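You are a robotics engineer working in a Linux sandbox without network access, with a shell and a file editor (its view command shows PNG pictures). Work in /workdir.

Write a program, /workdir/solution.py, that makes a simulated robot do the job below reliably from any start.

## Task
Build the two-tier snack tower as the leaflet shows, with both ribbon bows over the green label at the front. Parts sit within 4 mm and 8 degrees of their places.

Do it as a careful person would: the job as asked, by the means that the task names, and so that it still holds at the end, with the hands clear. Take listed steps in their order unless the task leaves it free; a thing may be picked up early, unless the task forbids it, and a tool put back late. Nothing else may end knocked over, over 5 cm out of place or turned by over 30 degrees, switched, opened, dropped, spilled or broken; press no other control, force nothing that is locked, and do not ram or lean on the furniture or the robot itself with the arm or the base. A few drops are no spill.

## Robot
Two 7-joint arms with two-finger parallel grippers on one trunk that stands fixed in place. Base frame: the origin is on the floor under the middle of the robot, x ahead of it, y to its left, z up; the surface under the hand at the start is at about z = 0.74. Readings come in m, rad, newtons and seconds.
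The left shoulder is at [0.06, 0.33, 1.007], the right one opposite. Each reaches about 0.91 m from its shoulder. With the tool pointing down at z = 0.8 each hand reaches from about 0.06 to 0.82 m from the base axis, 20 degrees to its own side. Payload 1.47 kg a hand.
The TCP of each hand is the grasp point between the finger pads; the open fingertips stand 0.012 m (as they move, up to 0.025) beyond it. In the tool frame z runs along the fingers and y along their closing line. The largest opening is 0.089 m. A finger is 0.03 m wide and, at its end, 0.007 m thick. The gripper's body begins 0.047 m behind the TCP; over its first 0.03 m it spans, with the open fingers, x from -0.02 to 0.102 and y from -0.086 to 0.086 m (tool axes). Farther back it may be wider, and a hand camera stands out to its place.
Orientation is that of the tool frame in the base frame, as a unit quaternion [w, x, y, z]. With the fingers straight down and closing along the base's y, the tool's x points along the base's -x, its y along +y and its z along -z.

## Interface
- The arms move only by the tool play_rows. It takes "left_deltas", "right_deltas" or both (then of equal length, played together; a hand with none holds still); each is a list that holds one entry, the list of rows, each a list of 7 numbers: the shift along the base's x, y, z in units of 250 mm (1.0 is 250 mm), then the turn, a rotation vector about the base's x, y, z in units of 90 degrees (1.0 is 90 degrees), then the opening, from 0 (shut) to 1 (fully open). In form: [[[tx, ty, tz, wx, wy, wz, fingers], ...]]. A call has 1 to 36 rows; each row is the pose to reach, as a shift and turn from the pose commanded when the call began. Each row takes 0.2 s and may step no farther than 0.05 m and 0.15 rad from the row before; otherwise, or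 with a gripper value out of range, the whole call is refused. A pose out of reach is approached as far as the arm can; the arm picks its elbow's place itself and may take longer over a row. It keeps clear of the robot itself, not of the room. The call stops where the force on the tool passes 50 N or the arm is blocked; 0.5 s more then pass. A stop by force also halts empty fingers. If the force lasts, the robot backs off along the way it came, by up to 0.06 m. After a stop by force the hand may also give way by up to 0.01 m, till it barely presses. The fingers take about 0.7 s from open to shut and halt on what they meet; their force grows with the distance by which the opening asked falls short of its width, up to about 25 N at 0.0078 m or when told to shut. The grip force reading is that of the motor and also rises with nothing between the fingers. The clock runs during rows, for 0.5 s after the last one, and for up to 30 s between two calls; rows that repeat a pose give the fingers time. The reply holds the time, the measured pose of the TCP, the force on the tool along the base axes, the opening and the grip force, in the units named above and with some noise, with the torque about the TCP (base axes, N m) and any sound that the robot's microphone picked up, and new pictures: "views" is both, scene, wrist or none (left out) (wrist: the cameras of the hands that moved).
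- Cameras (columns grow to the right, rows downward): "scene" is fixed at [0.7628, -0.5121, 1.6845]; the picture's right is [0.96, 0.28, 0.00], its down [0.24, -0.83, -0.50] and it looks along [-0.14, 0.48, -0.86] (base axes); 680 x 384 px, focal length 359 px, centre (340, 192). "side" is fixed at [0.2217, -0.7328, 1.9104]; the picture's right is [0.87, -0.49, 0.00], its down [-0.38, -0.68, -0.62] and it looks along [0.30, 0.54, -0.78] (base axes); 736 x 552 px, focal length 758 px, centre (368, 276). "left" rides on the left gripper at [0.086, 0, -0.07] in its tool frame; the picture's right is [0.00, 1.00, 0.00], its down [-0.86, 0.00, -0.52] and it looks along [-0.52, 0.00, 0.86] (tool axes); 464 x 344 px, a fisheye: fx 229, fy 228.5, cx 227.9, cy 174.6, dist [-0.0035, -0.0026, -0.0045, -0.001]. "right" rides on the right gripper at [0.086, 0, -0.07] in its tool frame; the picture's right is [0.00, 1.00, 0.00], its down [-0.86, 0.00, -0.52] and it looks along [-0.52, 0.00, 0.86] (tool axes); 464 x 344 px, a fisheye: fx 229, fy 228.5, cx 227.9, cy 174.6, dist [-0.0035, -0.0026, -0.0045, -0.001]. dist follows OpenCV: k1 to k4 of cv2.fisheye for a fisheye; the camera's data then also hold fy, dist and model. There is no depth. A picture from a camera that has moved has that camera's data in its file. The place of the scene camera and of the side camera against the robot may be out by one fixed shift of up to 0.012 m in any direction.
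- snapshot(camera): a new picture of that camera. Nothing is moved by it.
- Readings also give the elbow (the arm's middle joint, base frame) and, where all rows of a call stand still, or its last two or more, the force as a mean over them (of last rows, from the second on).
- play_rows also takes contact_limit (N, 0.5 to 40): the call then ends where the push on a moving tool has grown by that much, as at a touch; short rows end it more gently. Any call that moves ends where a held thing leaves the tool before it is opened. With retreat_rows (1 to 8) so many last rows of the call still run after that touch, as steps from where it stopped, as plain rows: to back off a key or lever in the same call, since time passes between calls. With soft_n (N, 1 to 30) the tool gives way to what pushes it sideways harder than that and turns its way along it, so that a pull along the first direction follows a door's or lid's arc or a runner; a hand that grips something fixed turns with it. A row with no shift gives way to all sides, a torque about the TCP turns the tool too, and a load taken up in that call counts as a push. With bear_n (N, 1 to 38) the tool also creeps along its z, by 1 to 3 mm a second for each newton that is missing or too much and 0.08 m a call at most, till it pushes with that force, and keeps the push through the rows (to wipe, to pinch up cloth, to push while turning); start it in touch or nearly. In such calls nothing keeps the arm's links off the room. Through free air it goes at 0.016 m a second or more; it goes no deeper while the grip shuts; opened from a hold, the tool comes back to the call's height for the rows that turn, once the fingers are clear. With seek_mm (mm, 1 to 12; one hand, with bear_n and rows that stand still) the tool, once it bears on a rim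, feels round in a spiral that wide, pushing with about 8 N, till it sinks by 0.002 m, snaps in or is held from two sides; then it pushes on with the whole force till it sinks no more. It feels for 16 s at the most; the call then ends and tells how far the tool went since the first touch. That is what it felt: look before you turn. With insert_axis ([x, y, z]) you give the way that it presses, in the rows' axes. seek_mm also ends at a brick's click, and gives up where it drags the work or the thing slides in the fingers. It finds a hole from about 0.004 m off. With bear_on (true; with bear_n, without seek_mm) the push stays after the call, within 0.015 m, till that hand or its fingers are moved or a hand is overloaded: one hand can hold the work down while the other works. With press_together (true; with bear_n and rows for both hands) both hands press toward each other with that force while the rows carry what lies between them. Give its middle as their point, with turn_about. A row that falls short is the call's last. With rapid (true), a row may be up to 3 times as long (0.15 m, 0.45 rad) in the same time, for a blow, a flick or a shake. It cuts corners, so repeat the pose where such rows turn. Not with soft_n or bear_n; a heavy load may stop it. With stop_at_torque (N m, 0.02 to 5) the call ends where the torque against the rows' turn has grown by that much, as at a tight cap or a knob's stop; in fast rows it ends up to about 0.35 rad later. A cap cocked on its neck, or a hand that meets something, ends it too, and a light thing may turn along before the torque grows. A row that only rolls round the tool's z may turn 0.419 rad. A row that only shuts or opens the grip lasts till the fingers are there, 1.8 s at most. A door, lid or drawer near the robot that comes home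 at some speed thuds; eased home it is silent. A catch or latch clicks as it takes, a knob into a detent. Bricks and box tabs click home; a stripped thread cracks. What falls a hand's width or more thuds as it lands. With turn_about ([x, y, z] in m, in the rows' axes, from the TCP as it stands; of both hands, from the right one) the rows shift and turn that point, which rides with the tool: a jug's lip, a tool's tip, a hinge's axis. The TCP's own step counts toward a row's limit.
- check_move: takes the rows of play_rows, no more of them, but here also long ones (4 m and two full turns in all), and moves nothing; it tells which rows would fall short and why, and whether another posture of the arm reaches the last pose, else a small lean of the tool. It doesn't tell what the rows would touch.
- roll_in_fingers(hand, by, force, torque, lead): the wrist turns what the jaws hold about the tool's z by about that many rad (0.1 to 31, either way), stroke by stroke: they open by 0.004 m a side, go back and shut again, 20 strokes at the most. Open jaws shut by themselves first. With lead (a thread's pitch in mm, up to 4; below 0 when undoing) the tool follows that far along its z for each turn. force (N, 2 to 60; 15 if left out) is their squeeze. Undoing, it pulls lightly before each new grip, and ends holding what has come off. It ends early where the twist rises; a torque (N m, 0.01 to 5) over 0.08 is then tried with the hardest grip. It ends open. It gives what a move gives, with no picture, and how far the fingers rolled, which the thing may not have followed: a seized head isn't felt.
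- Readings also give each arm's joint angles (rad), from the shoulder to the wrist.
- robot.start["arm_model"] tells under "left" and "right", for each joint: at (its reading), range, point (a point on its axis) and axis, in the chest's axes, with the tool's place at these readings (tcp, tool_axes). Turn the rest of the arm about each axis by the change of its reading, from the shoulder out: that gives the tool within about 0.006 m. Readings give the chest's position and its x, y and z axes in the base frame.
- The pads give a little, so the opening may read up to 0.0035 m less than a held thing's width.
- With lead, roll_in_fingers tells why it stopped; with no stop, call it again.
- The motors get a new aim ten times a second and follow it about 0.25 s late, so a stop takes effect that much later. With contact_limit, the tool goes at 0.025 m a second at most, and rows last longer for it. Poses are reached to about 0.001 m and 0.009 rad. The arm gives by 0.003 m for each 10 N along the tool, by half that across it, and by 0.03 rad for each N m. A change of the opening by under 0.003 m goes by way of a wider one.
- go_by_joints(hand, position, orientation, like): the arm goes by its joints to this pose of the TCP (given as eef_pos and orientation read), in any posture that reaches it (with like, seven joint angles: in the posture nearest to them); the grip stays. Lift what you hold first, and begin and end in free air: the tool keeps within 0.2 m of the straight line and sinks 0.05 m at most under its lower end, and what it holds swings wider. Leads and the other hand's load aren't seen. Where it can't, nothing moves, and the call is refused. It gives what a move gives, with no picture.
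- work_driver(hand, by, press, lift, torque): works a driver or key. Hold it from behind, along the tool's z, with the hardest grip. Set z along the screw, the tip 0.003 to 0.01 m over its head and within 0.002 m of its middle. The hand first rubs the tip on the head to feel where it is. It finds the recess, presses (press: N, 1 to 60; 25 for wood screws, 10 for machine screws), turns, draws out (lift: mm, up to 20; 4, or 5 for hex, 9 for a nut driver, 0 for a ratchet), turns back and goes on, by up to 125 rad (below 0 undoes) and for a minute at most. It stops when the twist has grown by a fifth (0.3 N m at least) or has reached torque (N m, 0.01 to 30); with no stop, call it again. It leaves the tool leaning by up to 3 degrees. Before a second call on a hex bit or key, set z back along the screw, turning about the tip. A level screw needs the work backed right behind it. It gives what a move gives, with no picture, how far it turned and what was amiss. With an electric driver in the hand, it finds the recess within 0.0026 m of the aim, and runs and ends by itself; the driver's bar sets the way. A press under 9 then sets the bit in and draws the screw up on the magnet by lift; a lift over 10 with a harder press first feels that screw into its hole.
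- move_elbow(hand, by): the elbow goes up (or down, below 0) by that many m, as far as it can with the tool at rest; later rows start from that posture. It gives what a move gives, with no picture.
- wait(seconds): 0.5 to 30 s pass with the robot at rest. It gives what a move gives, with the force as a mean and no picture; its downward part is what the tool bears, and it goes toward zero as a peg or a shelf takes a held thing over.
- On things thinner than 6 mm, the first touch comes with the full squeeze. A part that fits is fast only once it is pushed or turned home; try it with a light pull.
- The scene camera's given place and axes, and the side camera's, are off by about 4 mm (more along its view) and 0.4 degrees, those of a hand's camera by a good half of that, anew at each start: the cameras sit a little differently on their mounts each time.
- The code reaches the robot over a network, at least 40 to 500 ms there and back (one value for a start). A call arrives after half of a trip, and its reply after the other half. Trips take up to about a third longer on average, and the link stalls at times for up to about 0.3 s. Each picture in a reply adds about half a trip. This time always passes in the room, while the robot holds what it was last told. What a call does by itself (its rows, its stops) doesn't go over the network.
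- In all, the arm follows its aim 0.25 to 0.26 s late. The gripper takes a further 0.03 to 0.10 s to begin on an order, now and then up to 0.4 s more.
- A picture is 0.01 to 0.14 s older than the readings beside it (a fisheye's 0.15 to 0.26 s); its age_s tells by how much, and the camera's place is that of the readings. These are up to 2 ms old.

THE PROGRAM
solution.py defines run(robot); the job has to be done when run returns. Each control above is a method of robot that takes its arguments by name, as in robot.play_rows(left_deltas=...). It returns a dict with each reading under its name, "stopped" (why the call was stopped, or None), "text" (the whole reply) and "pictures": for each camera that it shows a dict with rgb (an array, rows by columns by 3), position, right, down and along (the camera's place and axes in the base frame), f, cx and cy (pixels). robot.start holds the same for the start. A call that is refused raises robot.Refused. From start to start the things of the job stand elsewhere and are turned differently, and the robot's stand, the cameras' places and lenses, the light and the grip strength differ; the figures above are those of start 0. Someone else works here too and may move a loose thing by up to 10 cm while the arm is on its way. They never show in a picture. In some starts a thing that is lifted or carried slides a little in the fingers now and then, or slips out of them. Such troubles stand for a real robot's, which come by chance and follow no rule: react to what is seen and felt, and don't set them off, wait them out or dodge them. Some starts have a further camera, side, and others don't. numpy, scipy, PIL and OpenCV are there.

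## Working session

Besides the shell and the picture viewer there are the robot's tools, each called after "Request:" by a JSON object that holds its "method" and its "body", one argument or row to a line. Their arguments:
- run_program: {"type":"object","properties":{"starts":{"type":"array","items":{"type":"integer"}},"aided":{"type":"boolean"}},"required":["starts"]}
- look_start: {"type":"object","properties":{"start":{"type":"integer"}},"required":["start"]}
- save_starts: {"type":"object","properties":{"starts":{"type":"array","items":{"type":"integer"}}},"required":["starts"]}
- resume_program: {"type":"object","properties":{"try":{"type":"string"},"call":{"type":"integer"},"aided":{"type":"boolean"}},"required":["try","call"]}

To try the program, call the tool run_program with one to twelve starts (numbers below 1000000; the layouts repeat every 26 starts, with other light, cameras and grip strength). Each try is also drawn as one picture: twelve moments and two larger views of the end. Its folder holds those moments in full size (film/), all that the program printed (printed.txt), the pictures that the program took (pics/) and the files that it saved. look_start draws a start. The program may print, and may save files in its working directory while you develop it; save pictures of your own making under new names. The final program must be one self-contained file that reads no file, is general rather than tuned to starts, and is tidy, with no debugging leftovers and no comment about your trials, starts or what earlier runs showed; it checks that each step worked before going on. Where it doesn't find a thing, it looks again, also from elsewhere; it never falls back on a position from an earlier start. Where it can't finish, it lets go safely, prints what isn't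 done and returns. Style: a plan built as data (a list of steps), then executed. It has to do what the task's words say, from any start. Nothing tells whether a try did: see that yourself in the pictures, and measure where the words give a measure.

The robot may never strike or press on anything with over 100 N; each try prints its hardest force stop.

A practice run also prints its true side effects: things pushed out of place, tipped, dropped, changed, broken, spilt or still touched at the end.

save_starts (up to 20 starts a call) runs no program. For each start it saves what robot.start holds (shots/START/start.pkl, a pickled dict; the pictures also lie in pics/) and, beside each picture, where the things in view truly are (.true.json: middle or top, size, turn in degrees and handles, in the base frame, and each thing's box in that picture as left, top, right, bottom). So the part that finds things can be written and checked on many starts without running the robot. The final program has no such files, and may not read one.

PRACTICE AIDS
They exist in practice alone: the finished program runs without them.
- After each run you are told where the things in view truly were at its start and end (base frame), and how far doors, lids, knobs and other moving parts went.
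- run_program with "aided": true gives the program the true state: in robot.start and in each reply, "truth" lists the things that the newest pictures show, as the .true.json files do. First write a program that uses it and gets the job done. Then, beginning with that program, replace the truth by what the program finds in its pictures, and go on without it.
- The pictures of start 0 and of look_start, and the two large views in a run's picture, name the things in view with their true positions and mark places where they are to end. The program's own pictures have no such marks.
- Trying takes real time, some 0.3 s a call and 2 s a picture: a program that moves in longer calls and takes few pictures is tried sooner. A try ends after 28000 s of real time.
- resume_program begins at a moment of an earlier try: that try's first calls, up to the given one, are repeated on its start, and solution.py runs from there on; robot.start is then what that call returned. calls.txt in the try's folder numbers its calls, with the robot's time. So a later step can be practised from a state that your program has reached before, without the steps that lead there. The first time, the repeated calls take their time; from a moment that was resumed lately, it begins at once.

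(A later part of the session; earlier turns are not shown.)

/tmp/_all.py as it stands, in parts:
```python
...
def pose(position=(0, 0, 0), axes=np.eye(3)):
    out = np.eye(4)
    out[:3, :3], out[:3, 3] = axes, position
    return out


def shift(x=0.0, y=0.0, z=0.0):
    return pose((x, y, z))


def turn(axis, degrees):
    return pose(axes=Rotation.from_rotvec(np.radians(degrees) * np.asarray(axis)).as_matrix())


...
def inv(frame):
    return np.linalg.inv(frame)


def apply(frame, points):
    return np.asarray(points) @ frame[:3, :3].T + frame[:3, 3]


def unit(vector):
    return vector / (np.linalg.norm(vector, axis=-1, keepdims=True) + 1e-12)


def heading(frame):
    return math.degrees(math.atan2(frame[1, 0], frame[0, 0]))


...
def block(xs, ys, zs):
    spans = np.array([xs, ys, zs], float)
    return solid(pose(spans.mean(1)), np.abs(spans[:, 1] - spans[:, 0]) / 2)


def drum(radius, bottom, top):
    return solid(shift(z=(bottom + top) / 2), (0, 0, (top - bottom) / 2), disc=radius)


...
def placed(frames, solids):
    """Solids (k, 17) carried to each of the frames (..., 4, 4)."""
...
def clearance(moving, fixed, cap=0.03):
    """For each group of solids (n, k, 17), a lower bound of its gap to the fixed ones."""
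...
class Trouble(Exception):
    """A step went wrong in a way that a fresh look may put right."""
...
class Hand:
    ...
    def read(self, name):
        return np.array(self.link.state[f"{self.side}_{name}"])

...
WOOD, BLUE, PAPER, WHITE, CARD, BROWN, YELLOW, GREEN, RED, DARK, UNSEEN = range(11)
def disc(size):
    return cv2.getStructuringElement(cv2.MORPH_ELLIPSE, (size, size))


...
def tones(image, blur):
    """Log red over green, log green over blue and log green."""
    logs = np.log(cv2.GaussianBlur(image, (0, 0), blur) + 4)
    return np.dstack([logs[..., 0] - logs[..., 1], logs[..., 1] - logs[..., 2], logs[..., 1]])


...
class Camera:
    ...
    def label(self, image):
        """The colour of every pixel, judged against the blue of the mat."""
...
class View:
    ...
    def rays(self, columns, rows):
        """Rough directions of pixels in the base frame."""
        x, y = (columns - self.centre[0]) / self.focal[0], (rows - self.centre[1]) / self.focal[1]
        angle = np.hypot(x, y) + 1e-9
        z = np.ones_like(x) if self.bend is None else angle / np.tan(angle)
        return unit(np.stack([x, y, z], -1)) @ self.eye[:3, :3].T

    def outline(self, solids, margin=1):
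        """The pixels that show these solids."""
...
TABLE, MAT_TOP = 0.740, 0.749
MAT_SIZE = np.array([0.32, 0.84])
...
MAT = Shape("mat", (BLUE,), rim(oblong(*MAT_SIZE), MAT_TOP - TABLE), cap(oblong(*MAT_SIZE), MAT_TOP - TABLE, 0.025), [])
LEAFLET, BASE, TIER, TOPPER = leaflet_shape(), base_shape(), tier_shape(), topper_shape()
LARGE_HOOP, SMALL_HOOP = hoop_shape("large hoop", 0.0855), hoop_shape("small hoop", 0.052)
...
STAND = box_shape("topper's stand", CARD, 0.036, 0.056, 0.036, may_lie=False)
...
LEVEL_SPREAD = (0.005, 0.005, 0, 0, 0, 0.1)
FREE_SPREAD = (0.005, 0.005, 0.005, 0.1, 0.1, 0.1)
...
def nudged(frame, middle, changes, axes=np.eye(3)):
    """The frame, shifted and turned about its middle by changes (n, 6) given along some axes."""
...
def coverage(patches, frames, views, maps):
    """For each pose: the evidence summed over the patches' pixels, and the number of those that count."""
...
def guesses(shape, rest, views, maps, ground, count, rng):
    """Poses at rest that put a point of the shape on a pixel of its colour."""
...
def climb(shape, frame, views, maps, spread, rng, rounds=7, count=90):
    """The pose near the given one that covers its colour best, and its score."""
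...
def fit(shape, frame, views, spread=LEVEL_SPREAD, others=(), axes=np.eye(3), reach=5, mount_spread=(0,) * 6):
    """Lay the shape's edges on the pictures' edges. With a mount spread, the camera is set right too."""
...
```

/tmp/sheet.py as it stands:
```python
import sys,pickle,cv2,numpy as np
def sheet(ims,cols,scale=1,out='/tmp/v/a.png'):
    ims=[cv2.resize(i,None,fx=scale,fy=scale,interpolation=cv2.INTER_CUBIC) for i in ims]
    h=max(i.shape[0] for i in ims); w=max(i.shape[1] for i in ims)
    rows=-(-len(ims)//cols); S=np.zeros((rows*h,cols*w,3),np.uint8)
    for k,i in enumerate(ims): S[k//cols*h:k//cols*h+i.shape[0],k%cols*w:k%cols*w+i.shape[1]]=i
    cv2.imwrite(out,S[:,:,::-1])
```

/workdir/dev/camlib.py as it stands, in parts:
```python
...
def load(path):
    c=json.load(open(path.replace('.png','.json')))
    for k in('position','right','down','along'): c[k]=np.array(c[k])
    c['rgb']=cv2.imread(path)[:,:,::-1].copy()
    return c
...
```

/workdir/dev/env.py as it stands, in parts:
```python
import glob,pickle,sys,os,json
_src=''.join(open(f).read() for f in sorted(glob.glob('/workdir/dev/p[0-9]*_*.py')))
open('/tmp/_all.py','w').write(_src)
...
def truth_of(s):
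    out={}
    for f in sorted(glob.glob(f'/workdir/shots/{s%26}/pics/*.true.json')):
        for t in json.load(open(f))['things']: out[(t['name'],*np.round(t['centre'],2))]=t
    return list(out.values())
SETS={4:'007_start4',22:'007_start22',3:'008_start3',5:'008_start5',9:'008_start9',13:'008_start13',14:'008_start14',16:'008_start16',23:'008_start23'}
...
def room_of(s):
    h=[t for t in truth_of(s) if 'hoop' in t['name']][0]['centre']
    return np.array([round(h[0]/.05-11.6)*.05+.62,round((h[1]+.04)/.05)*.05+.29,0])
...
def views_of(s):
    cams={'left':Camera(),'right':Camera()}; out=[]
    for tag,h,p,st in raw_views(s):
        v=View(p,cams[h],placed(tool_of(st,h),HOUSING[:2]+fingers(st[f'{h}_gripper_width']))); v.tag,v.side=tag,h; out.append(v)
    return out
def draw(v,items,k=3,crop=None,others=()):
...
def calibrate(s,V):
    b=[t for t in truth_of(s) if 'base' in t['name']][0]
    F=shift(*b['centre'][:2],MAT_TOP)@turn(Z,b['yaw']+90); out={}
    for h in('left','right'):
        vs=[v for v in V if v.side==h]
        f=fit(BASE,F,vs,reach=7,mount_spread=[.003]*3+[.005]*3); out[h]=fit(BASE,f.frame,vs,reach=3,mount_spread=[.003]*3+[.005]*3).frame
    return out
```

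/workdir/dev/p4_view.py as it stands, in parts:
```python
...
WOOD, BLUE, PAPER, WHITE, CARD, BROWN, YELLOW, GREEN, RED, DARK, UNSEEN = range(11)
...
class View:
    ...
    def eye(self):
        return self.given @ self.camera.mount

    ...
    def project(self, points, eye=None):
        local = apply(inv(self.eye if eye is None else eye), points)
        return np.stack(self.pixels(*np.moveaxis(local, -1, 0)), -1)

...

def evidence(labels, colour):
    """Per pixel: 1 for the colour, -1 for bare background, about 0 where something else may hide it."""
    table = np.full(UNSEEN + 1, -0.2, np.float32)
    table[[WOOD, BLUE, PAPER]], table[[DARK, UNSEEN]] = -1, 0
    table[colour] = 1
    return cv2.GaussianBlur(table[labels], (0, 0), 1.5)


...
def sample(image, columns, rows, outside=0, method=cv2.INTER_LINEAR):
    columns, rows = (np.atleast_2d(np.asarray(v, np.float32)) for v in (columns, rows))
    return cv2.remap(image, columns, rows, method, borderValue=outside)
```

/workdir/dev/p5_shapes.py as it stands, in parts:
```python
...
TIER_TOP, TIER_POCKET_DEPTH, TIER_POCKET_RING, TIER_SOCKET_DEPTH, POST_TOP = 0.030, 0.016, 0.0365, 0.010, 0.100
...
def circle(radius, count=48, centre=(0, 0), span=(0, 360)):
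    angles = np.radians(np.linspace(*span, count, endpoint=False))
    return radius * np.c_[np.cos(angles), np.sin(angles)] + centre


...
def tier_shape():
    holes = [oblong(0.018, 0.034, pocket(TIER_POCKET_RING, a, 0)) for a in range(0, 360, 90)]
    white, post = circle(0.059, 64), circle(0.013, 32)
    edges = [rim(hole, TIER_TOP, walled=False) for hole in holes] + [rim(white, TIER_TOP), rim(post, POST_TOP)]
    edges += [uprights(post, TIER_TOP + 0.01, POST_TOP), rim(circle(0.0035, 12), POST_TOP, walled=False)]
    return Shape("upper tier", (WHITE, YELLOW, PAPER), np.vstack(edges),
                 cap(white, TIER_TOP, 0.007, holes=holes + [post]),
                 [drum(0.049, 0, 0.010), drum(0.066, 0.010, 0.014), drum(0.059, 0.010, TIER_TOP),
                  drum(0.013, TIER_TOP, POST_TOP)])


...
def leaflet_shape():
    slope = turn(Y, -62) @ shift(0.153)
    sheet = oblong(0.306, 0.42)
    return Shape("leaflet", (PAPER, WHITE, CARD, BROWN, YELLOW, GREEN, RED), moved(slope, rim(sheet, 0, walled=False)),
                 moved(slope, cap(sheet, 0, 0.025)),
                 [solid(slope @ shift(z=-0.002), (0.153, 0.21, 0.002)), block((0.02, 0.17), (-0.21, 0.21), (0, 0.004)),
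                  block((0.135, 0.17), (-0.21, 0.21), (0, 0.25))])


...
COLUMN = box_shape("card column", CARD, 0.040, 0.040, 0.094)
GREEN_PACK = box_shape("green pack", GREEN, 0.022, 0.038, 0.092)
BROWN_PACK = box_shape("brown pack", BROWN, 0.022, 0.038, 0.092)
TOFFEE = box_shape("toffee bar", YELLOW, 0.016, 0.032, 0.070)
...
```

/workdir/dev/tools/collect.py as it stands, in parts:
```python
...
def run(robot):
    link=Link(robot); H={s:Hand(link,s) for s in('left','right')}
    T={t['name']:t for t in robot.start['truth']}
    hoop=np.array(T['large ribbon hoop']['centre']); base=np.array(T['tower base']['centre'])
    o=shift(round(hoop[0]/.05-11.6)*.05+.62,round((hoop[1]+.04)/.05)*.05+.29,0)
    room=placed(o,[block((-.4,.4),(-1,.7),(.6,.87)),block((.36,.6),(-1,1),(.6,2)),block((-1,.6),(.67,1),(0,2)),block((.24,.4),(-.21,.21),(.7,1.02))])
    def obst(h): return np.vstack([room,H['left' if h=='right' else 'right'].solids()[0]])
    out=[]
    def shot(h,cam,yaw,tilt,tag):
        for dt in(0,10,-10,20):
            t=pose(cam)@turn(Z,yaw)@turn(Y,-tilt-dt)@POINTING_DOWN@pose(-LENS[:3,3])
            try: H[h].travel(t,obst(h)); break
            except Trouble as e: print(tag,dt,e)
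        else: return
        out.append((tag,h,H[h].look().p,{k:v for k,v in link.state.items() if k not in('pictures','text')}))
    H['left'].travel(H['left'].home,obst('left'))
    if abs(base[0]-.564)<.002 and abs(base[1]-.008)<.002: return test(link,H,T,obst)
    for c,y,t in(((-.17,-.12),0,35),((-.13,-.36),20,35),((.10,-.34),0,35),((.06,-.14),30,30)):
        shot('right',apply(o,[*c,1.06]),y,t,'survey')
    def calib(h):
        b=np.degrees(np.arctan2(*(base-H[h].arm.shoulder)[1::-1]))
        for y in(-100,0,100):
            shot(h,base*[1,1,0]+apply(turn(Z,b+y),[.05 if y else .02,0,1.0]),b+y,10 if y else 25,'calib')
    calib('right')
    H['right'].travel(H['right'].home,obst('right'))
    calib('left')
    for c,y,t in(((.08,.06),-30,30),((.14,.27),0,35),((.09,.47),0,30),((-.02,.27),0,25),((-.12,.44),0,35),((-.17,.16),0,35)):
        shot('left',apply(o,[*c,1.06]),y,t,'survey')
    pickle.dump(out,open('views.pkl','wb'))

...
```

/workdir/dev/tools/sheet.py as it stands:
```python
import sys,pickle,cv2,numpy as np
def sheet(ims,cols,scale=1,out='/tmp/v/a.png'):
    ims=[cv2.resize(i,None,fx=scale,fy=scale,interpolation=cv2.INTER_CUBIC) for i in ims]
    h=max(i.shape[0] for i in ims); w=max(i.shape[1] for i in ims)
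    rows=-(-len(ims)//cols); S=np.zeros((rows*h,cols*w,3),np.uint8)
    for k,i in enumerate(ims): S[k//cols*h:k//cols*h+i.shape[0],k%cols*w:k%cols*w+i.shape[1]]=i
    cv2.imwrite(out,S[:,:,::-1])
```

View /tmp/v/a.png

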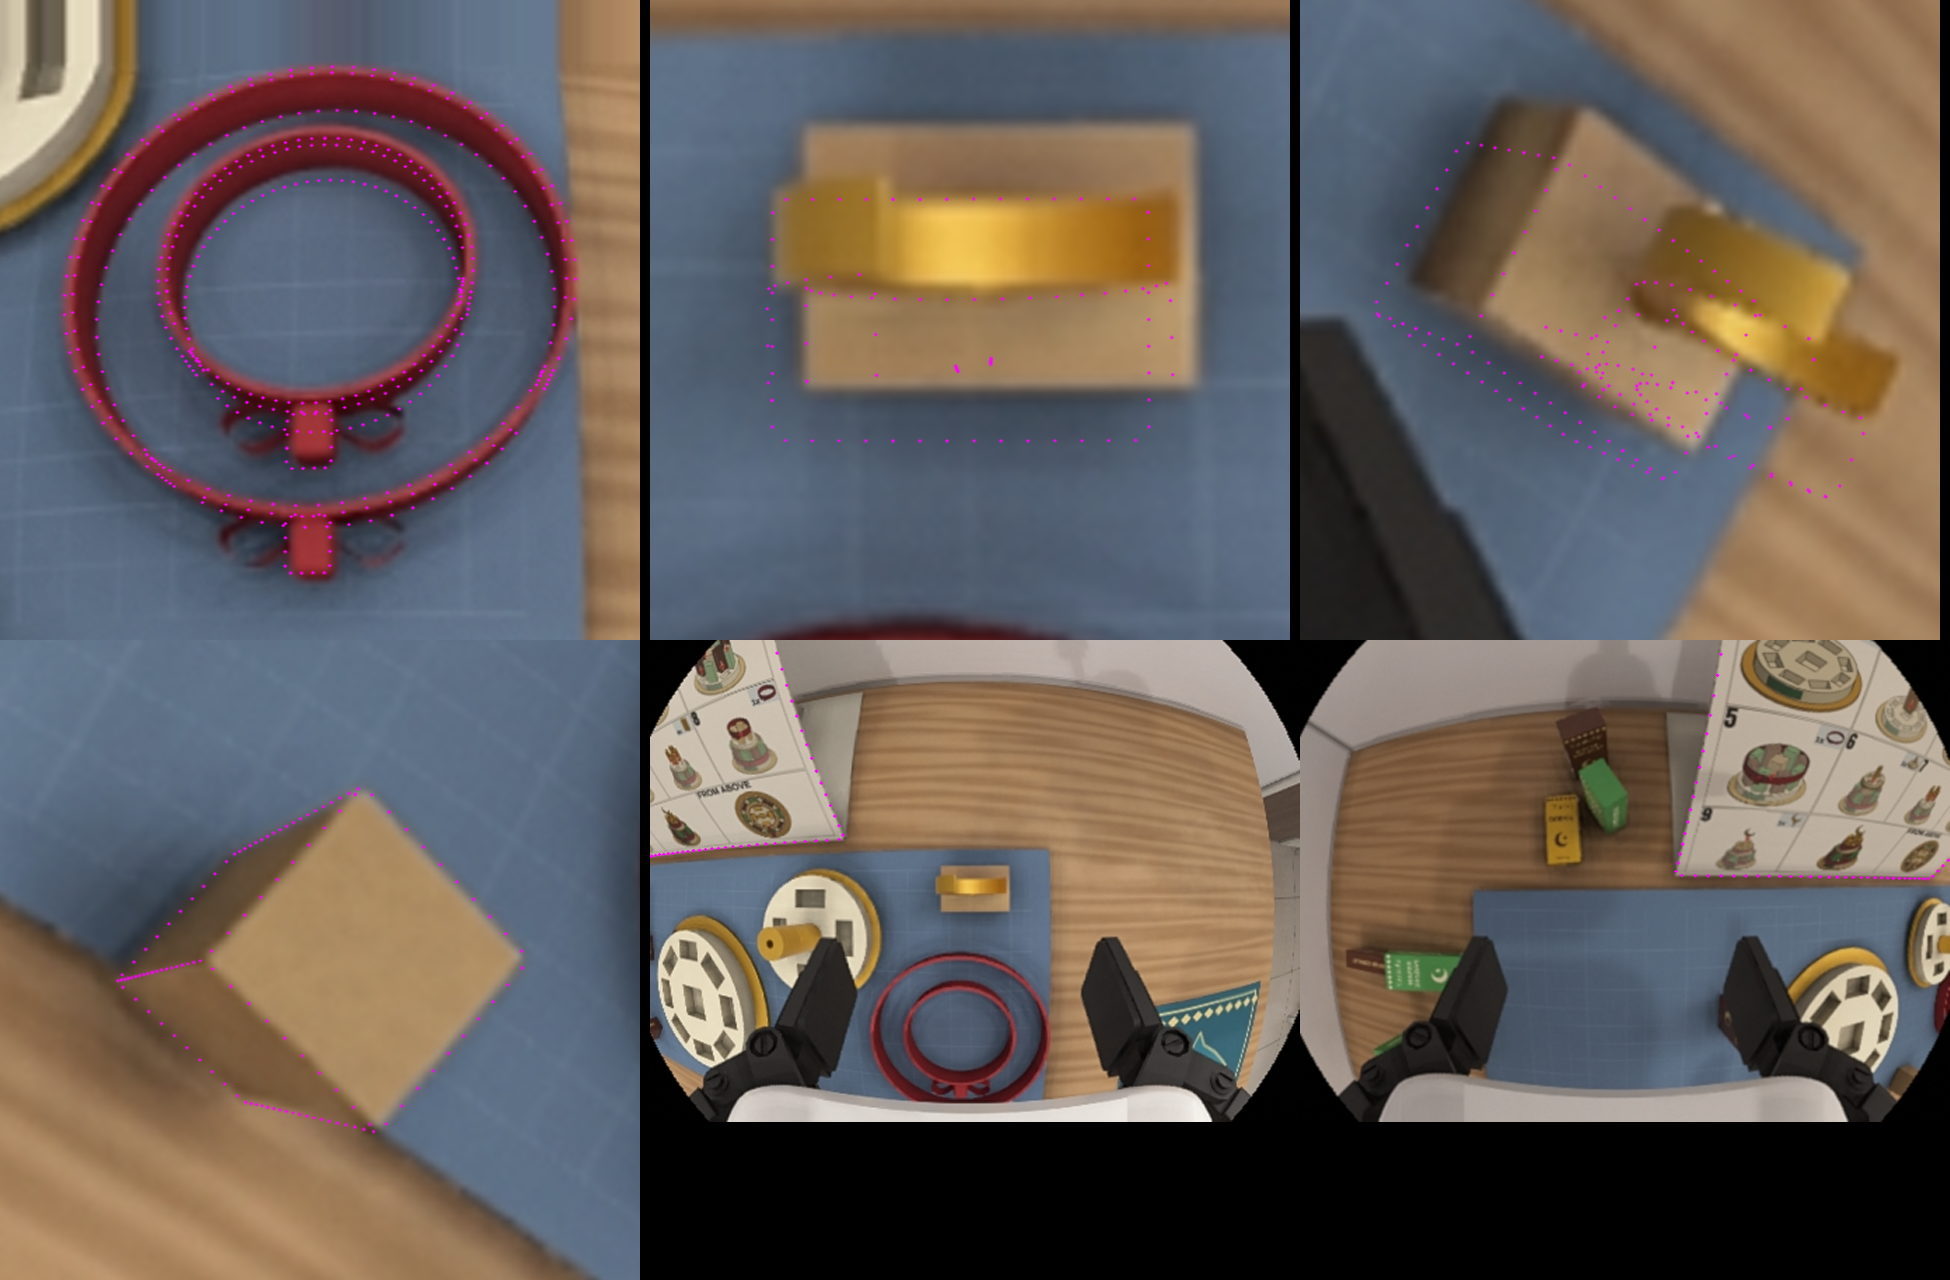

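```bash
cd /workdir/dev; python3 - <<'E'
s=open('p5_shapes.py').read()
s=s.replace("slope = turn(Y, -62) @ shift(0.153)","slope = shift(-0.005, 0, 0.005) @ turn(Y, -60) @ shift(0.153)")
s=s.replace("circle(0.059, 64)","circle(0.058, 64)").replace("drum(0.059, 0.010, TIER_TOP)","drum(0.058, 0.010, TIER_TOP)")
open('p5_shapes.py','w').write(s)
s=open('p4_view.py').read()
s=s.replace("def evidence(labels, colour):","def evidence(labels, colours):").replace("table[colour] = 1","table[list(colours)] = 1").replace("1 for the colour,","1 for the colours,")
open('p4_view.py','w').write(s)
E
cat >> env.py <<'E'
KIND={'pan':GREEN_PACK,'cho':BROWN_PACK,'tof':TOFFEE,'car':COLUMN}
def true_frame(t):
    sh=KIND[t['name'][:3]]; thick,wide,tall=sh.size; c=np.array(t['centre']); F=pose(c)@turn(Z,t['yaw']+90)
    if t['tilt']>5:
        h=t['foot_top_z'][1]-t['foot_top_z'][0]
        if abs(h-wide)<.002 and wide!=thick: F=pose(c)@turn(Z,t['yaw'])@turn(X,90)
        else: F=F@turn(Y,t['tilt'])
    return sh,F@shift(z=-tall/2)
E
cat > /tmp/t.py <<'E'
import sys,time; sys.path.insert(0,'/workdir/dev')
from env import *
ims=[]
for s in (13,3):
  V=views_of(s); calibrate(s,V)
  for t in truth_of(s):
    if t['name'][:3] in KIND and t['name'][:3]!='car':
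        sh,F=true_frame(t); F=fit(sh,F,V).frame; th,w,h=sh.size
        best=[]
        for v in V:
            for side in(1,-1):
                ys,zs=np.meshgrid(np.linspace(-w/2,w/2,76)*side,np.linspace(h,0,184)); p=apply(F,np.dstack([np.full(ys.shape,side*th/2),ys,zs]))
                q=v.project(p); d=v.eye[:3,3]-p[92,38]; 
                ok=np.isin(sample(v.labels,q[...,0],q[...,1],UNSEEN,cv2.INTER_NEAREST),sh.colours).mean()
                best.append((ok**6*(d@F[:3,0])*side/np.linalg.norm(d)**3,sample(v.image,q[...,0],q[...,1])))
        best.sort(key=lambda b:-b[0]); im=np.vstack([best[0][1],best[1][1]]); cv2.putText(im,str(t['tilt']),(2,195),0,.5,(255,0,255)); ims.append(im)
sheet(ims,24)
E
python3 /tmp/t.py
```

```text
(no output)
```

View /tmp/v/a.png

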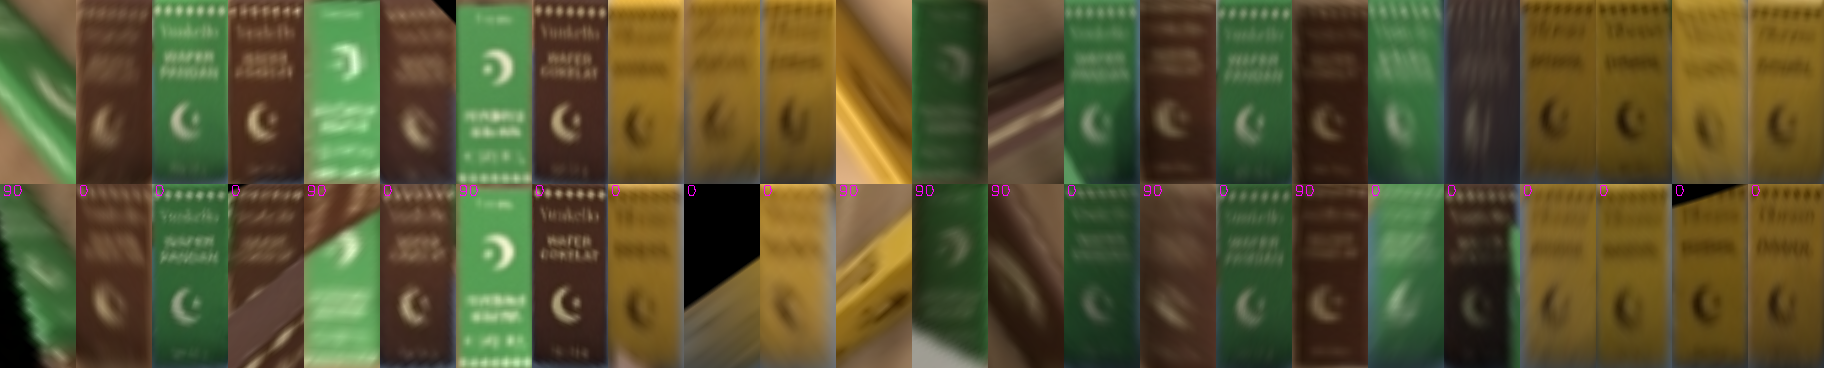

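```bash
cd /workdir/dev; cat > p7_scene.py <<'E'
# ---------------------------------------------------------------- what stands where

STOCK = {LEAFLET: 1, BASE: 1, TIER: 1, LARGE_HOOP: 1, SMALL_HOOP: 1, TOPPER: 1, STAND: 1,
         GREEN_PACK: 4, BROWN_PACK: 4, TOFFEE: 4, COLUMN: 1}
TABLE_SPAN = np.array([(-0.41, 0.365), (-0.76, 0.67)])


@dataclass(eq=False)
class Thing:
    shape: Shape
    frame: np.ndarray
    seated: bool = False

    @property
    def solids(self):
        return placed(self.frame, self.shape.solids)

    @property
    def middle(self):
        return apply(self.frame, self.shape.middle)


def spun(frame, angles):
    return np.array([frame @ turn(Z, angle) for angle in angles])


def right_way_up(shape, frame, views):
    """A pack's frame, turned so that the lettered half of its faces is the upper one."""
    thick, wide, tall = shape.size
    across, along = np.meshgrid(np.array([-0.36, -0.3, -0.24, 0.24, 0.3, 0.36]) * wide, np.linspace(0.04, 0.96, 46) * tall)
    vote = 0.0
    for view in views:
        sight = apply(inv(frame), view.eye[:3, 3]) - shape.middle
        pixels = view.project(apply(frame, np.dstack([np.full(across.shape, np.sign(sight[0]) * thick / 2), across, along])))
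        shown = np.isin(sample(view.labels, *np.moveaxis(pixels, -1, 0), UNSEEN, cv2.INTER_NEAREST), shape.colours)
        if shown.mean() > 0.9:
            red = np.log(sample(view.image, *np.moveaxis(pixels, -1, 0))[..., 0] + 10.0).mean(1)
            ink = np.abs(red - ndimage.gaussian_filter1d(red, 3, mode="nearest"))
            vote += (ink[25:-2].sum() - ink[2:-25].sum()) * abs(sight[0]) / np.linalg.norm(sight) ** 3
    return frame if vote >= 0 else frame @ shift(z=tall) @ turn(X, 180)


class Scene:
    """The mat and the things on the table, as the pictures have shown them."""

    def __init__(self):
        self.mat = None
        self.things = []
        self.rng = np.random.default_rng(0)

    def all(self, shape):
        return [thing for thing in self.things if thing.shape is shape]

    def one(self, shape):
        if not self.all(shape):
            raise Trouble(f"the {shape.name} is not in sight")
        return self.all(shape)[0]

    def missing(self):
        return [shape for shape, count in STOCK.items() if len(self.all(shape)) < count]

    def solids(self, *but):
        return np.vstack([np.zeros((0, 17))] + [thing.solids for thing in self.things if thing not in but])

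    def room(self):
        (near, far), (right, left) = TABLE_SPAN
        return placed(self.mat, [block((near, far), (right, left), (-0.1, 0)), block((far, far + 0.2), (-1, 1), (0, 1.5)),
                                 block((-1, 1), (left, left + 0.2), (0, 1.5)),
                                 block(*np.outer(MAT_SIZE / 2, (-1, 1)), (-0.05, MAT_TOP - TABLE))])

    def ground(self, points):
        return np.where((np.abs(apply(inv(self.mat), points)[..., :2]) < MAT_SIZE / 2).all(-1), MAT_TOP, TABLE)

    def on_table(self, points):
        local = apply(inv(self.mat), points)[..., :2]
        return ((local > TABLE_SPAN[:, 0]) & (local < TABLE_SPAN[:, 1])).all(-1)

    def find_mat(self, views):
        maps = [evidence(view.labels, MAT.colours) for view in views]
        frames = np.array([shift(x, y, TABLE) for x in np.arange(0.35, 0.9, 0.02) for y in np.arange(-0.4, 0.4, 0.02)])
        frame = frames[coverage(MAT.patches, frames, views, maps)[0].argmax()]
        self.mat = climb(MAT, frame, views, maps, (0.02, 0.02, 0, 0, 0, 0.03), self.rng)[0]

    def maps(self, shape, views, but=None):
        """The evidence for a shape in each view, without that which other things account for."""
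        rivals = [thing for thing in self.things if thing is not but and set(thing.shape.colours) & set(shape.colours)]
        out = []
        for view in views:
            weights = evidence(view.labels, shape.colours)
            taken = view.outline(self.solids(*set(self.things) - set(rivals)), 2)
            out.append(np.where(taken, np.minimum(weights, 0) * 0.3, weights))
        return out

    def at_rest(self, shape, frame):
        """The level pose on the table that the frame is close to, if there is one."""
        middle = apply(frame, shape.middle)
        for rest in shape.rests:
            up = rest[2, :3] * (np.sign(frame[2, :3] @ rest[2, :3]) if shape.size and shape.rests[1:] else 1)
            slant = np.cross(frame[:3, :3] @ up, Z)
            height = self.ground(middle) + apply(rest, shape.middle)[2]
            if frame[2, :3] @ up > math.cos(math.radians(9)) and abs(middle[2] - height) < 0.0065:
                return nudged(frame, shape.middle, np.r_[0, 0, height - middle[2], unit(slant) * math.asin(np.linalg.norm(slant))])[0]
        return None

    def refine(self, shape, frame, views, but=None):
        """Fit the edges: level on the table where that suits them, else freely."""
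        others, level_frame = self.solids(but), self.at_rest(shape, frame)
        free = fit(shape, frame, views, FREE_SPREAD, others)
        if level_frame is None:
            level_frame = self.at_rest(shape, free.frame)
        if level_frame is None or shape is TOPPER:
            return free
        rested = fit(shape, level_frame, views, LEVEL_SPREAD, others)
        return rested if rested.support > 0.75 * free.support - 0.05 else free

    def search(self, shape, views, near=None):
        """The best pose of a further thing of this shape, or None."""
        maps, found = self.maps(shape, views), []
        others = np.vstack([self.solids(*self.all(TOPPER), *self.all(STAND)), self.room()[1:3]])
        core = np.array(shape.solids)
        for rest in shape.rests:
            frames = guesses(shape, rest, views, maps, self.ground, 4000, self.rng)
            middles = frames[:, :3, :3] @ shape.middle + frames[:, :3, 3]
            frames = frames[self.on_table(middles) & (near is None or np.linalg.norm((middles - near)[:, :2], axis=1) < 0.2)]
            scores = coverage(shape.patches, frames, views, maps)[0]
            frames = frames[np.argsort(-scores)[:60]]
            frames = frames[clearance(placed(frames, core), others) > -0.014]
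            for _ in range(2):
                if len(frames):
                    found.append(climb(shape, frames[0], views, maps, (0.008, 0.008, 0, 0, 0, 0.5), self.rng))
                    frames = frames[np.abs(frames - frames[0])[:, :3].max((1, 2)) > 0.3]
        if not found:
            return None
        found.sort(key=lambda pair: -pair[1])
        if shape.rests[1:]:
            loose = [climb(shape, frame, views, maps, (0.006, 0.006, 0.008, 0.25, 0.25, 0.2), self.rng, 10) for frame, _ in found[:3]]
            found = sorted(found[:1] + [(frame, 0.93 * score) for frame, score in loose], key=lambda pair: -pair[1])
        frame = found[0][0]
        if shape in (LARGE_HOOP, SMALL_HOOP):
            frames = spun(frame, range(0, 360, 3))
            frame = frames[coverage(shape.patches, frames, views, maps)[0].argmax()]
        angles = {BASE: range(0, 90, 10), TIER: range(0, 90, 15), TOPPER: (0, 180)}.get(shape, (0,))
        best = max((self.refine(shape, start, views) for start in spun(frame, angles)), key=lambda result: result.support)
        (score,), (area,) = coverage(shape.patches, best.frame, views, maps)
        if DEBUG: print("   search", shape.name, apply(best.frame, shape.middle).round(3), round(score), round(score / (area + 1), 2), round(best.support, 2))
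        if score < 150 or score < 0.45 * area or best.support < 0.3:
            return None
        return right_way_up(shape, best.frame, views) if shape in (GREEN_PACK, BROWN_PACK, TOFFEE) and abs(best.frame[2, 2]) < 0.9 else best.frame


E
cat > p0_debug.py <<'E'
DEBUG = True
E
cat > /tmp/t.py <<'E'
import sys,time; sys.path.insert(0,'/workdir/dev')
from env import *
for s in map(int,sys.argv[1:]):
    V=views_of(s); calibrate(s,V); r=room_of(s); S=Scene(); t0=time.time()
    S.find_mat(V); print(s,'mat',S.mat[:3,3]-r,heading(S.mat))
    for sh,n in STOCK.items():
        for k in range(n):
            f=S.search(sh,V)
            if f is None: print('  MISSING',sh.name); break
            S.things.append(Thing(sh,f))
    print('time',time.time()-t0)
    for t in truth_of(s):
        if t['name'][:3] in KIND:
            sh=KIND[t['name'][:3]]
            if not S.all(sh): continue
            th=min(S.all(sh),key=lambda x:np.linalg.norm(x.middle-t['centre']))
            print(f"  {t['name'][:4]} err {(th.middle-t['centre'])*1e3} tilt {t['tilt']} {np.degrees(np.arccos(th.frame[2,2].clip(-1,1))):.0f} top {th.frame[:2,2].round(1)} at {t['centre'][:2]}")
    pickle.dump([(t.shape.name,t.frame) for t in S.things],open(f'/tmp/scene{s}.pkl','wb'))
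E
python3 /tmp/t.py 4
```

```text
4 mat [-0.0024  0.      0.74  ] -0.3009315197490658
   search leaflet [ 0.551 -0.017  0.887] 331158 0.48 0.23
  MISSING leaflet
   search base [0.595 0.04  0.781] 113527 0.98 0.97
   search upper tier [ 0.69  -0.15   0.814] 22737 0.93 0.84
   search large hoop [ 0.581 -0.29   0.762] 9747 0.81 0.82
   search small hoop [ 0.586 -0.29   0.762] 5294 0.8 0.82
   search crescent topper [0.816 0.356 0.747] 1576 0.81 0.35
   search topper's stand [ 0.466 -0.145  0.767] 6091 0.72 0.28
  MISSING topper's stand
   search green pack [0.688 0.505 0.772] 5586 0.9 0.54
   search green pack [0.382 0.316 0.751] 4545 0.84 0.72
   search green pack [0.852 0.319 0.786] 3674 0.88 0.71
   search green pack [0.594 0.541 0.786] 3368 0.89 0.72
   search brown pack [0.647 0.193 0.795] 10885 0.74 0.76
   search brown pack [0.508 0.212 0.795] 7113 0.75 0.89
   search brown pack [0.689 0.593 0.759] 1555 0.48 0.71
   search brown pack [0.911 0.338 0.786] 88 0.03 0.39
  MISSING brown pack
   search toffee bar [0.519 0.501 0.748] 2345 0.94 0.54
   search toffee bar [0.617 0.476 0.775] 2268 0.93 0.74
   search toffee bar [0.835 0.362 0.748] 649 0.7 0.72
   search toffee bar [0.503 0.423 0.791] 601 0.59 0.59
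   search card column [ 0.468 -0.139  0.796] 12648 0.82 0.83
time 14.581682205200195
  pand err [-0.1925  0.3626  0.    ] tilt 90 90 top [-1.  0.] at [0.382, 0.316]
  choc err [-0.8748 -0.3727  0.    ] tilt 90 90 top [0. 1.] at [0.69, 0.593]
  pand err [-0.3028 -3.6311  1.6325] tilt 63 65 top [0.  0.9] at [0.688, 0.509]
  choc err [-262.3225 -144.0303    9.    ] tilt 0 0 top [0. 0.] at [0.909, 0.337]
  pand err [-0.529  0.602  0.   ] tilt 0 0 top [0. 0.] at [0.853, 0.318]
  choc err [-0.3225 -0.0303  0.    ] tilt 0 0 top [0. 0.] at [0.647, 0.193]
  pand err [-0.2521 -0.2982  0.    ] tilt 0 0 top [0. 0.] at [0.594, 0.541]
  choc err [-0.6332 -0.1652  0.    ] tilt 0 0 top [0. 0.] at [0.509, 0.212]
  toff err [-0.1907 -0.0659  0.    ] tilt 0 0 top [0. 0.] at [0.617, 0.476]
  toff err [0.0287 1.1234 7.1788] tilt 0 2 top [-0.  0.] at [0.503, 0.422]
  toff err [ 0.5584 -4.7123  0.    ] tilt 90 90 top [ 0.1 -1. ] at [0.518, 0.506]
  toff err [0.3461 0.4964 0.    ] tilt 90 90 top [1.  0.1] at [0.835, 0.362]
  card err [-0.3548 -0.1863 -0.    ] tilt 0 0 top [0. 0.] at [0.468, -0.139]
```

```bash
cd /workdir/dev; cat >> env.py <<'E'
PAL=np.array([(150,110,70),(60,90,200),(170,170,170),(255,255,255),(255,140,0),(90,30,10),(255,230,0),(0,200,0),(255,0,0),(30,30,30),(0,0,60)],np.uint8)
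def crop(im,c,w,k): return cv2.resize(cv2.getRectSubPix(im,(w,w),(float(c[0]),float(c[1]))),None,fx=k,fy=k,interpolation=cv2.INTER_NEAREST if im.max()==255 and len(np.unique(im))<30 else cv2.INTER_CUBIC)
def near_views(V,p,n):
    ok=[v for v in V if sample(v.labels,*v.project(np.array([p])).T,UNSEEN,cv2.INTER_NEAREST)[0,0]!=UNSEEN and (p-v.eye[:3,3])@v.eye[:3,2]>0]
    return sorted(ok,key=lambda v:np.linalg.norm(v.eye[:3,3]-p))[:n]
def closeups(V,p,items,n=3,w=100,k=3):
    out=[]
    for v in near_views(V,np.array(p),n):
        c=v.project(np.array([p]))[0]; big=draw(v,items,k)
        out.append(np.vstack([cv2.getRectSubPix(big,(w*k,w*k),(float(c[0]*k+1),float(c[1]*k+1))),crop(PAL[v.labels],c.round(),w,k)]))
    return out
SHAPES={s.name:s for s in STOCK}
E
cat > /tmp/t2.py <<'E'
import sys,time; sys.path.insert(0,'/workdir/dev')
from env import *
s=4; V=views_of(s); calibrate(s,V); items=[(SHAPES[n],f) for n,f in pickle.load(open(f'/tmp/scene{s}.pkl','rb'))]
ims=closeups(V,(.909,.337,.786),items,3)+closeups(V,(.51,.46,.77),items,3,150,2)+closeups(V,(.735,-.305,.80),items,3)+closeups(V,(.69,.55,.76),items,3,150,2)
sheet(ims,6)
E
python3 /tmp/t2.py
```

```text
(no output)
```

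View /tmp/v/a.png

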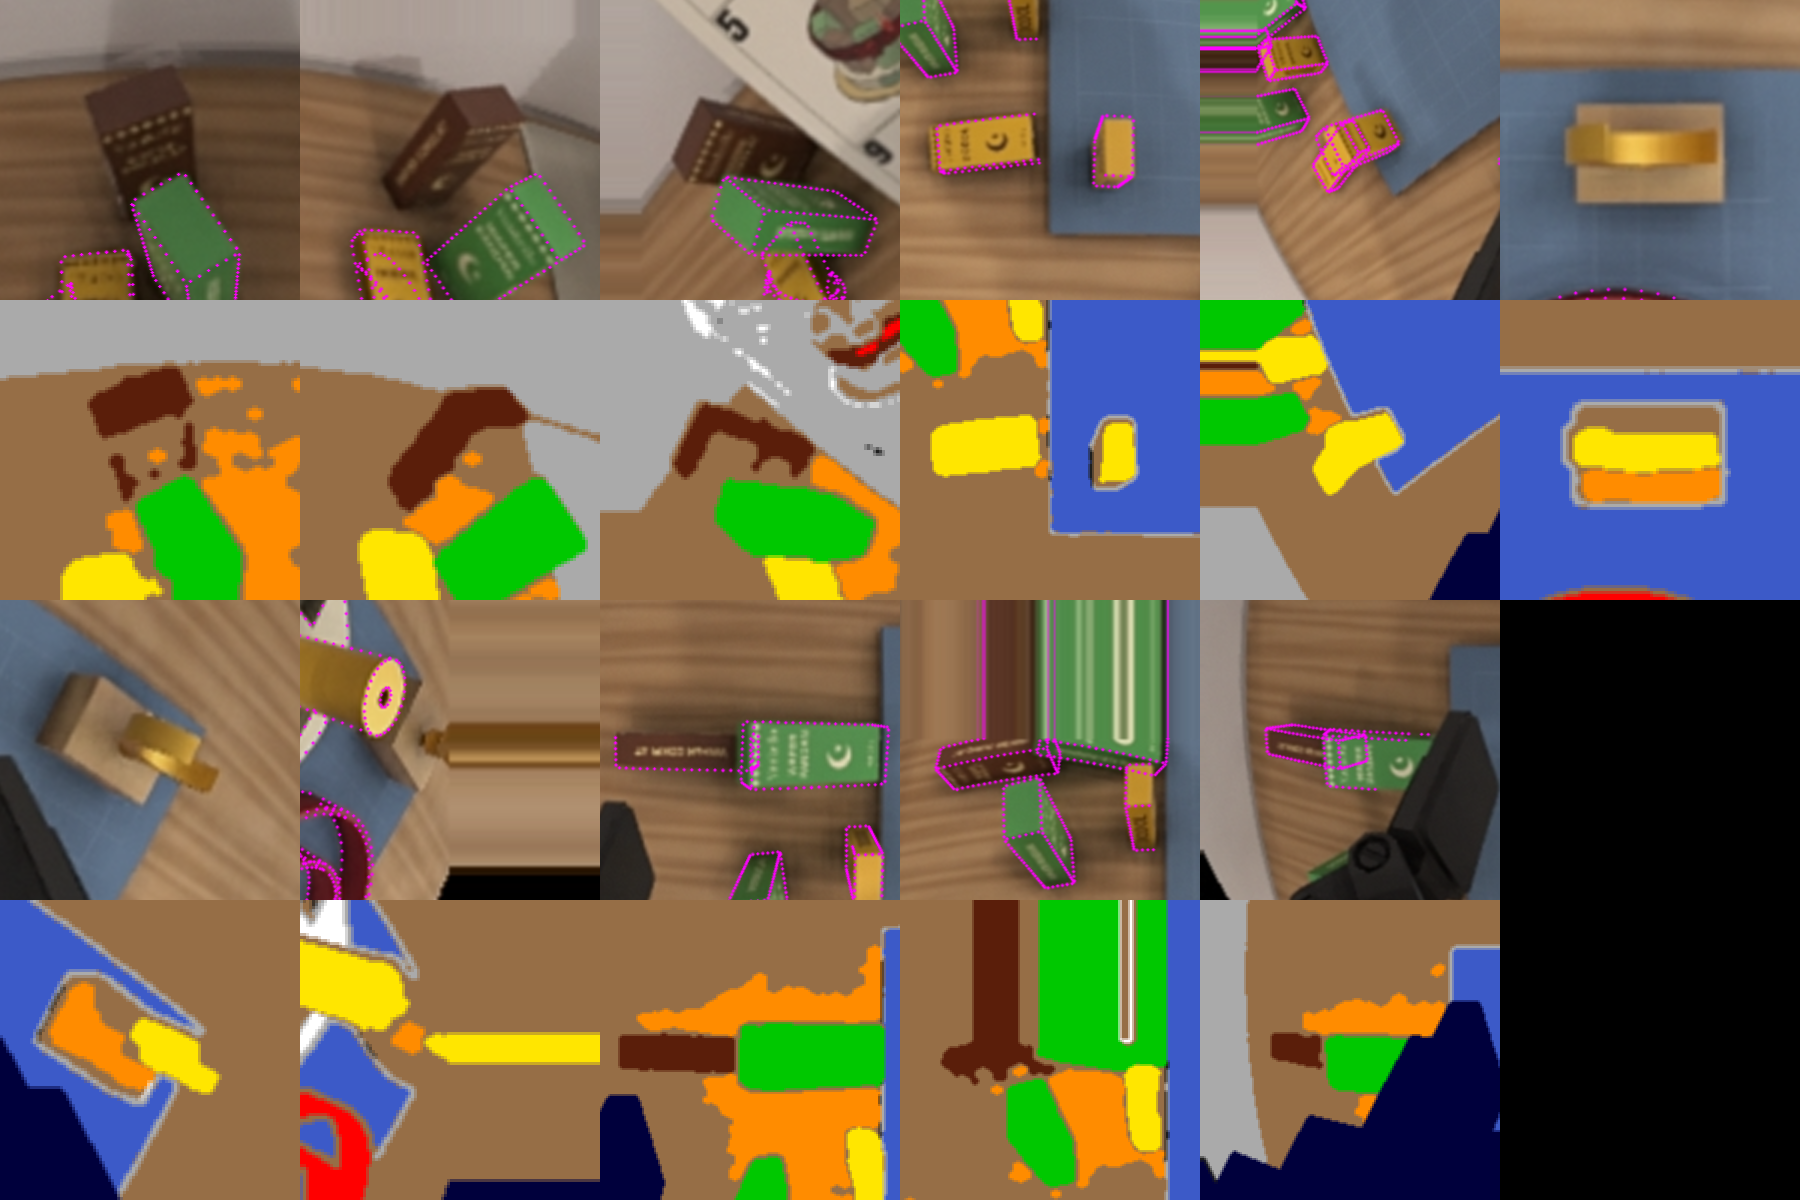

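```bash
cd /workdir/dev; cat >> env.py <<'E'
def true_frames(s,V):
    out=[]
    for t in truth_of(s):
        if t['name'][:3] not in KIND: continue
        sh=KIND[t['name'][:3]]; thick,wide,tall=sh.size; c=np.array(t['centre']); h=t['foot_top_z'][1]-t['foot_top_z'][0]
        if t['tilt']<5: C=[pose(c)@turn(Z,t['yaw']+90)]
        else:
            edge=abs(h-wide)<.002 and wide!=thick
            C=[pose(c)@turn(Z,a)@(turn(X,90) if edge else turn(Y,t['tilt'])) for a in (np.arange(0,360,3) if edge else (t['yaw']+90,t['yaw']-90))]
        C=np.array([f@shift(z=-tall/2) for f in C])
        out.append((sh,C[coverage(sh.patches,C,V,[evidence(v.labels,sh.colours) for v in V])[0].argmax()]))
    return out
E
cat > /tmp/t2.py <<'E'
import sys,time; sys.path.insert(0,'/workdir/dev')
from env import *
D={}
for s in SETS:
    V=views_of(s); calibrate(s,V); r=room_of(s); TF=true_frames(s,V)
    T={t['name']:t for t in truth_of(s)}
    other=np.vstack([placed(shift(*T['tower base']['centre'][:2],MAT_TOP),BASE.solids),placed(shift(*r[:2],0),[block((-.17,.17),(-.47,-.1),(.74,.86)),block((.15,.4),(-.29,.29),(.74,1.02))])])
    for v in V:
        v.camera.label(v.image.astype(np.float32))
        f=tones(v.image.astype(np.float32),.7)-v.camera.mat; g=tones(v.image.astype(np.float32),1.3)-v.camera.mat
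        hue=.67*g[...,1]-g[...,0]-.068*g[...,2]-v.camera.wood
        f=np.dstack([f,hue])
        rows,cols=np.indices(v.labels.shape); ray=v.rays(cols,rows); p=v.eye[:3,3]+ray*((TABLE-v.eye[2,3])/np.minimum(ray[...,2],-1e-3))[...,None]-r
        ID=np.full(v.labels.shape,-1); 
        ID[(p[...,0]>-.39)&(p[...,0]<.33)&(p[...,1]>-.48)&(p[...,1]<.63)&~((abs(p[...,0])<.185)&(abs(p[...,1])<.45))]=WOOD
        ID[v.outline(other,4)]=-1
        for sh,F in sorted(TF,key=lambda x:-np.linalg.norm(apply(x[1],x[0].middle)-v.eye[:3,3])):
            m=v.outline(placed(F,sh.solids),0); ID[cv2.dilate(m.astype(np.uint8),disc(5))>0]=-1; ID[cv2.erode(m.astype(np.uint8),disc(5))>0]=sh.colours[0]
        ID[v.labels==UNSEEN]=-1; ID[v.outline(placed(shift(*T['tower base']['centre'][:2],MAT_TOP),BASE.solids),3)]=-1
        for c in(WOOD,GREEN,BROWN,YELLOW,CARD):
            x=np.c_[f[ID==c],v.labels[ID==c],np.full((ID==c).sum(),s)]; D.setdefault(c,[]).append(x[::10] if c==WOOD else x)
D={c:np.vstack(x) for c,x in D.items()}; pickle.dump(D,open('/tmp/pix.pkl','wb'))
for c,x in D.items(): print(c,len(x),(np.bincount(x[:,4].astype(int),minlength=11)/len(x)).round(3))
def plot(fx,fy,xr,yr):
    im=np.zeros((500,600,3),np.float32)
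    for ch,c in((0,BROWN),(1,CARD),(2,WOOD)):
        x=D[c]; H=np.histogram2d(fy(x),fx(x),(250,300),(yr,xr))[0]; im[...,ch]=cv2.resize(np.log1p(H)/np.log1p(H.max()),(600,500),interpolation=0)[::-1]
    im=(im*255).astype(np.uint8)
    for t in np.arange(np.ceil(xr[0]*10)/10,xr[1],.1): cv2.putText(im,f'{t:.1f}',(int((t-xr[0])/(xr[1]-xr[0])*600),495),0,.35,(255,255,255))
    for t in np.arange(np.ceil(yr[0]*2)/2,yr[1],.25): cv2.putText(im,f'{t:.2f}',(0,500-int((t-yr[0])/(yr[1]-yr[0])*500)),0,.35,(255,255,255))
    return im
sheet([plot(lambda x:x[:,0]-.7*x[:,1],lambda x:x[:,2],(-.3,.6),(-2.5,1)),plot(lambda x:x[:,3],lambda x:x[:,2],(-.2,.3),(-2.5,1)),plot(lambda x:x[:,1],lambda x:x[:,0],(0,1),(0,1))],3)
E
python3 /tmp/t2.py
```

```text
0 255717 [0.988 0.    0.    0.    0.011 0.    0.    0.    0.    0.    0.   ]
7 239306 [0.026 0.    0.003 0.001 0.    0.    0.    0.969 0.    0.001 0.   ]
5 272749 [0.09  0.    0.007 0.001 0.009 0.889 0.    0.    0.    0.004 0.   ]
6 146396 [0.062 0.    0.002 0.    0.001 0.    0.934 0.    0.    0.001 0.   ]
4 123696 [0.086 0.    0.007 0.003 0.902 0.    0.    0.    0.    0.002 0.   ]
```

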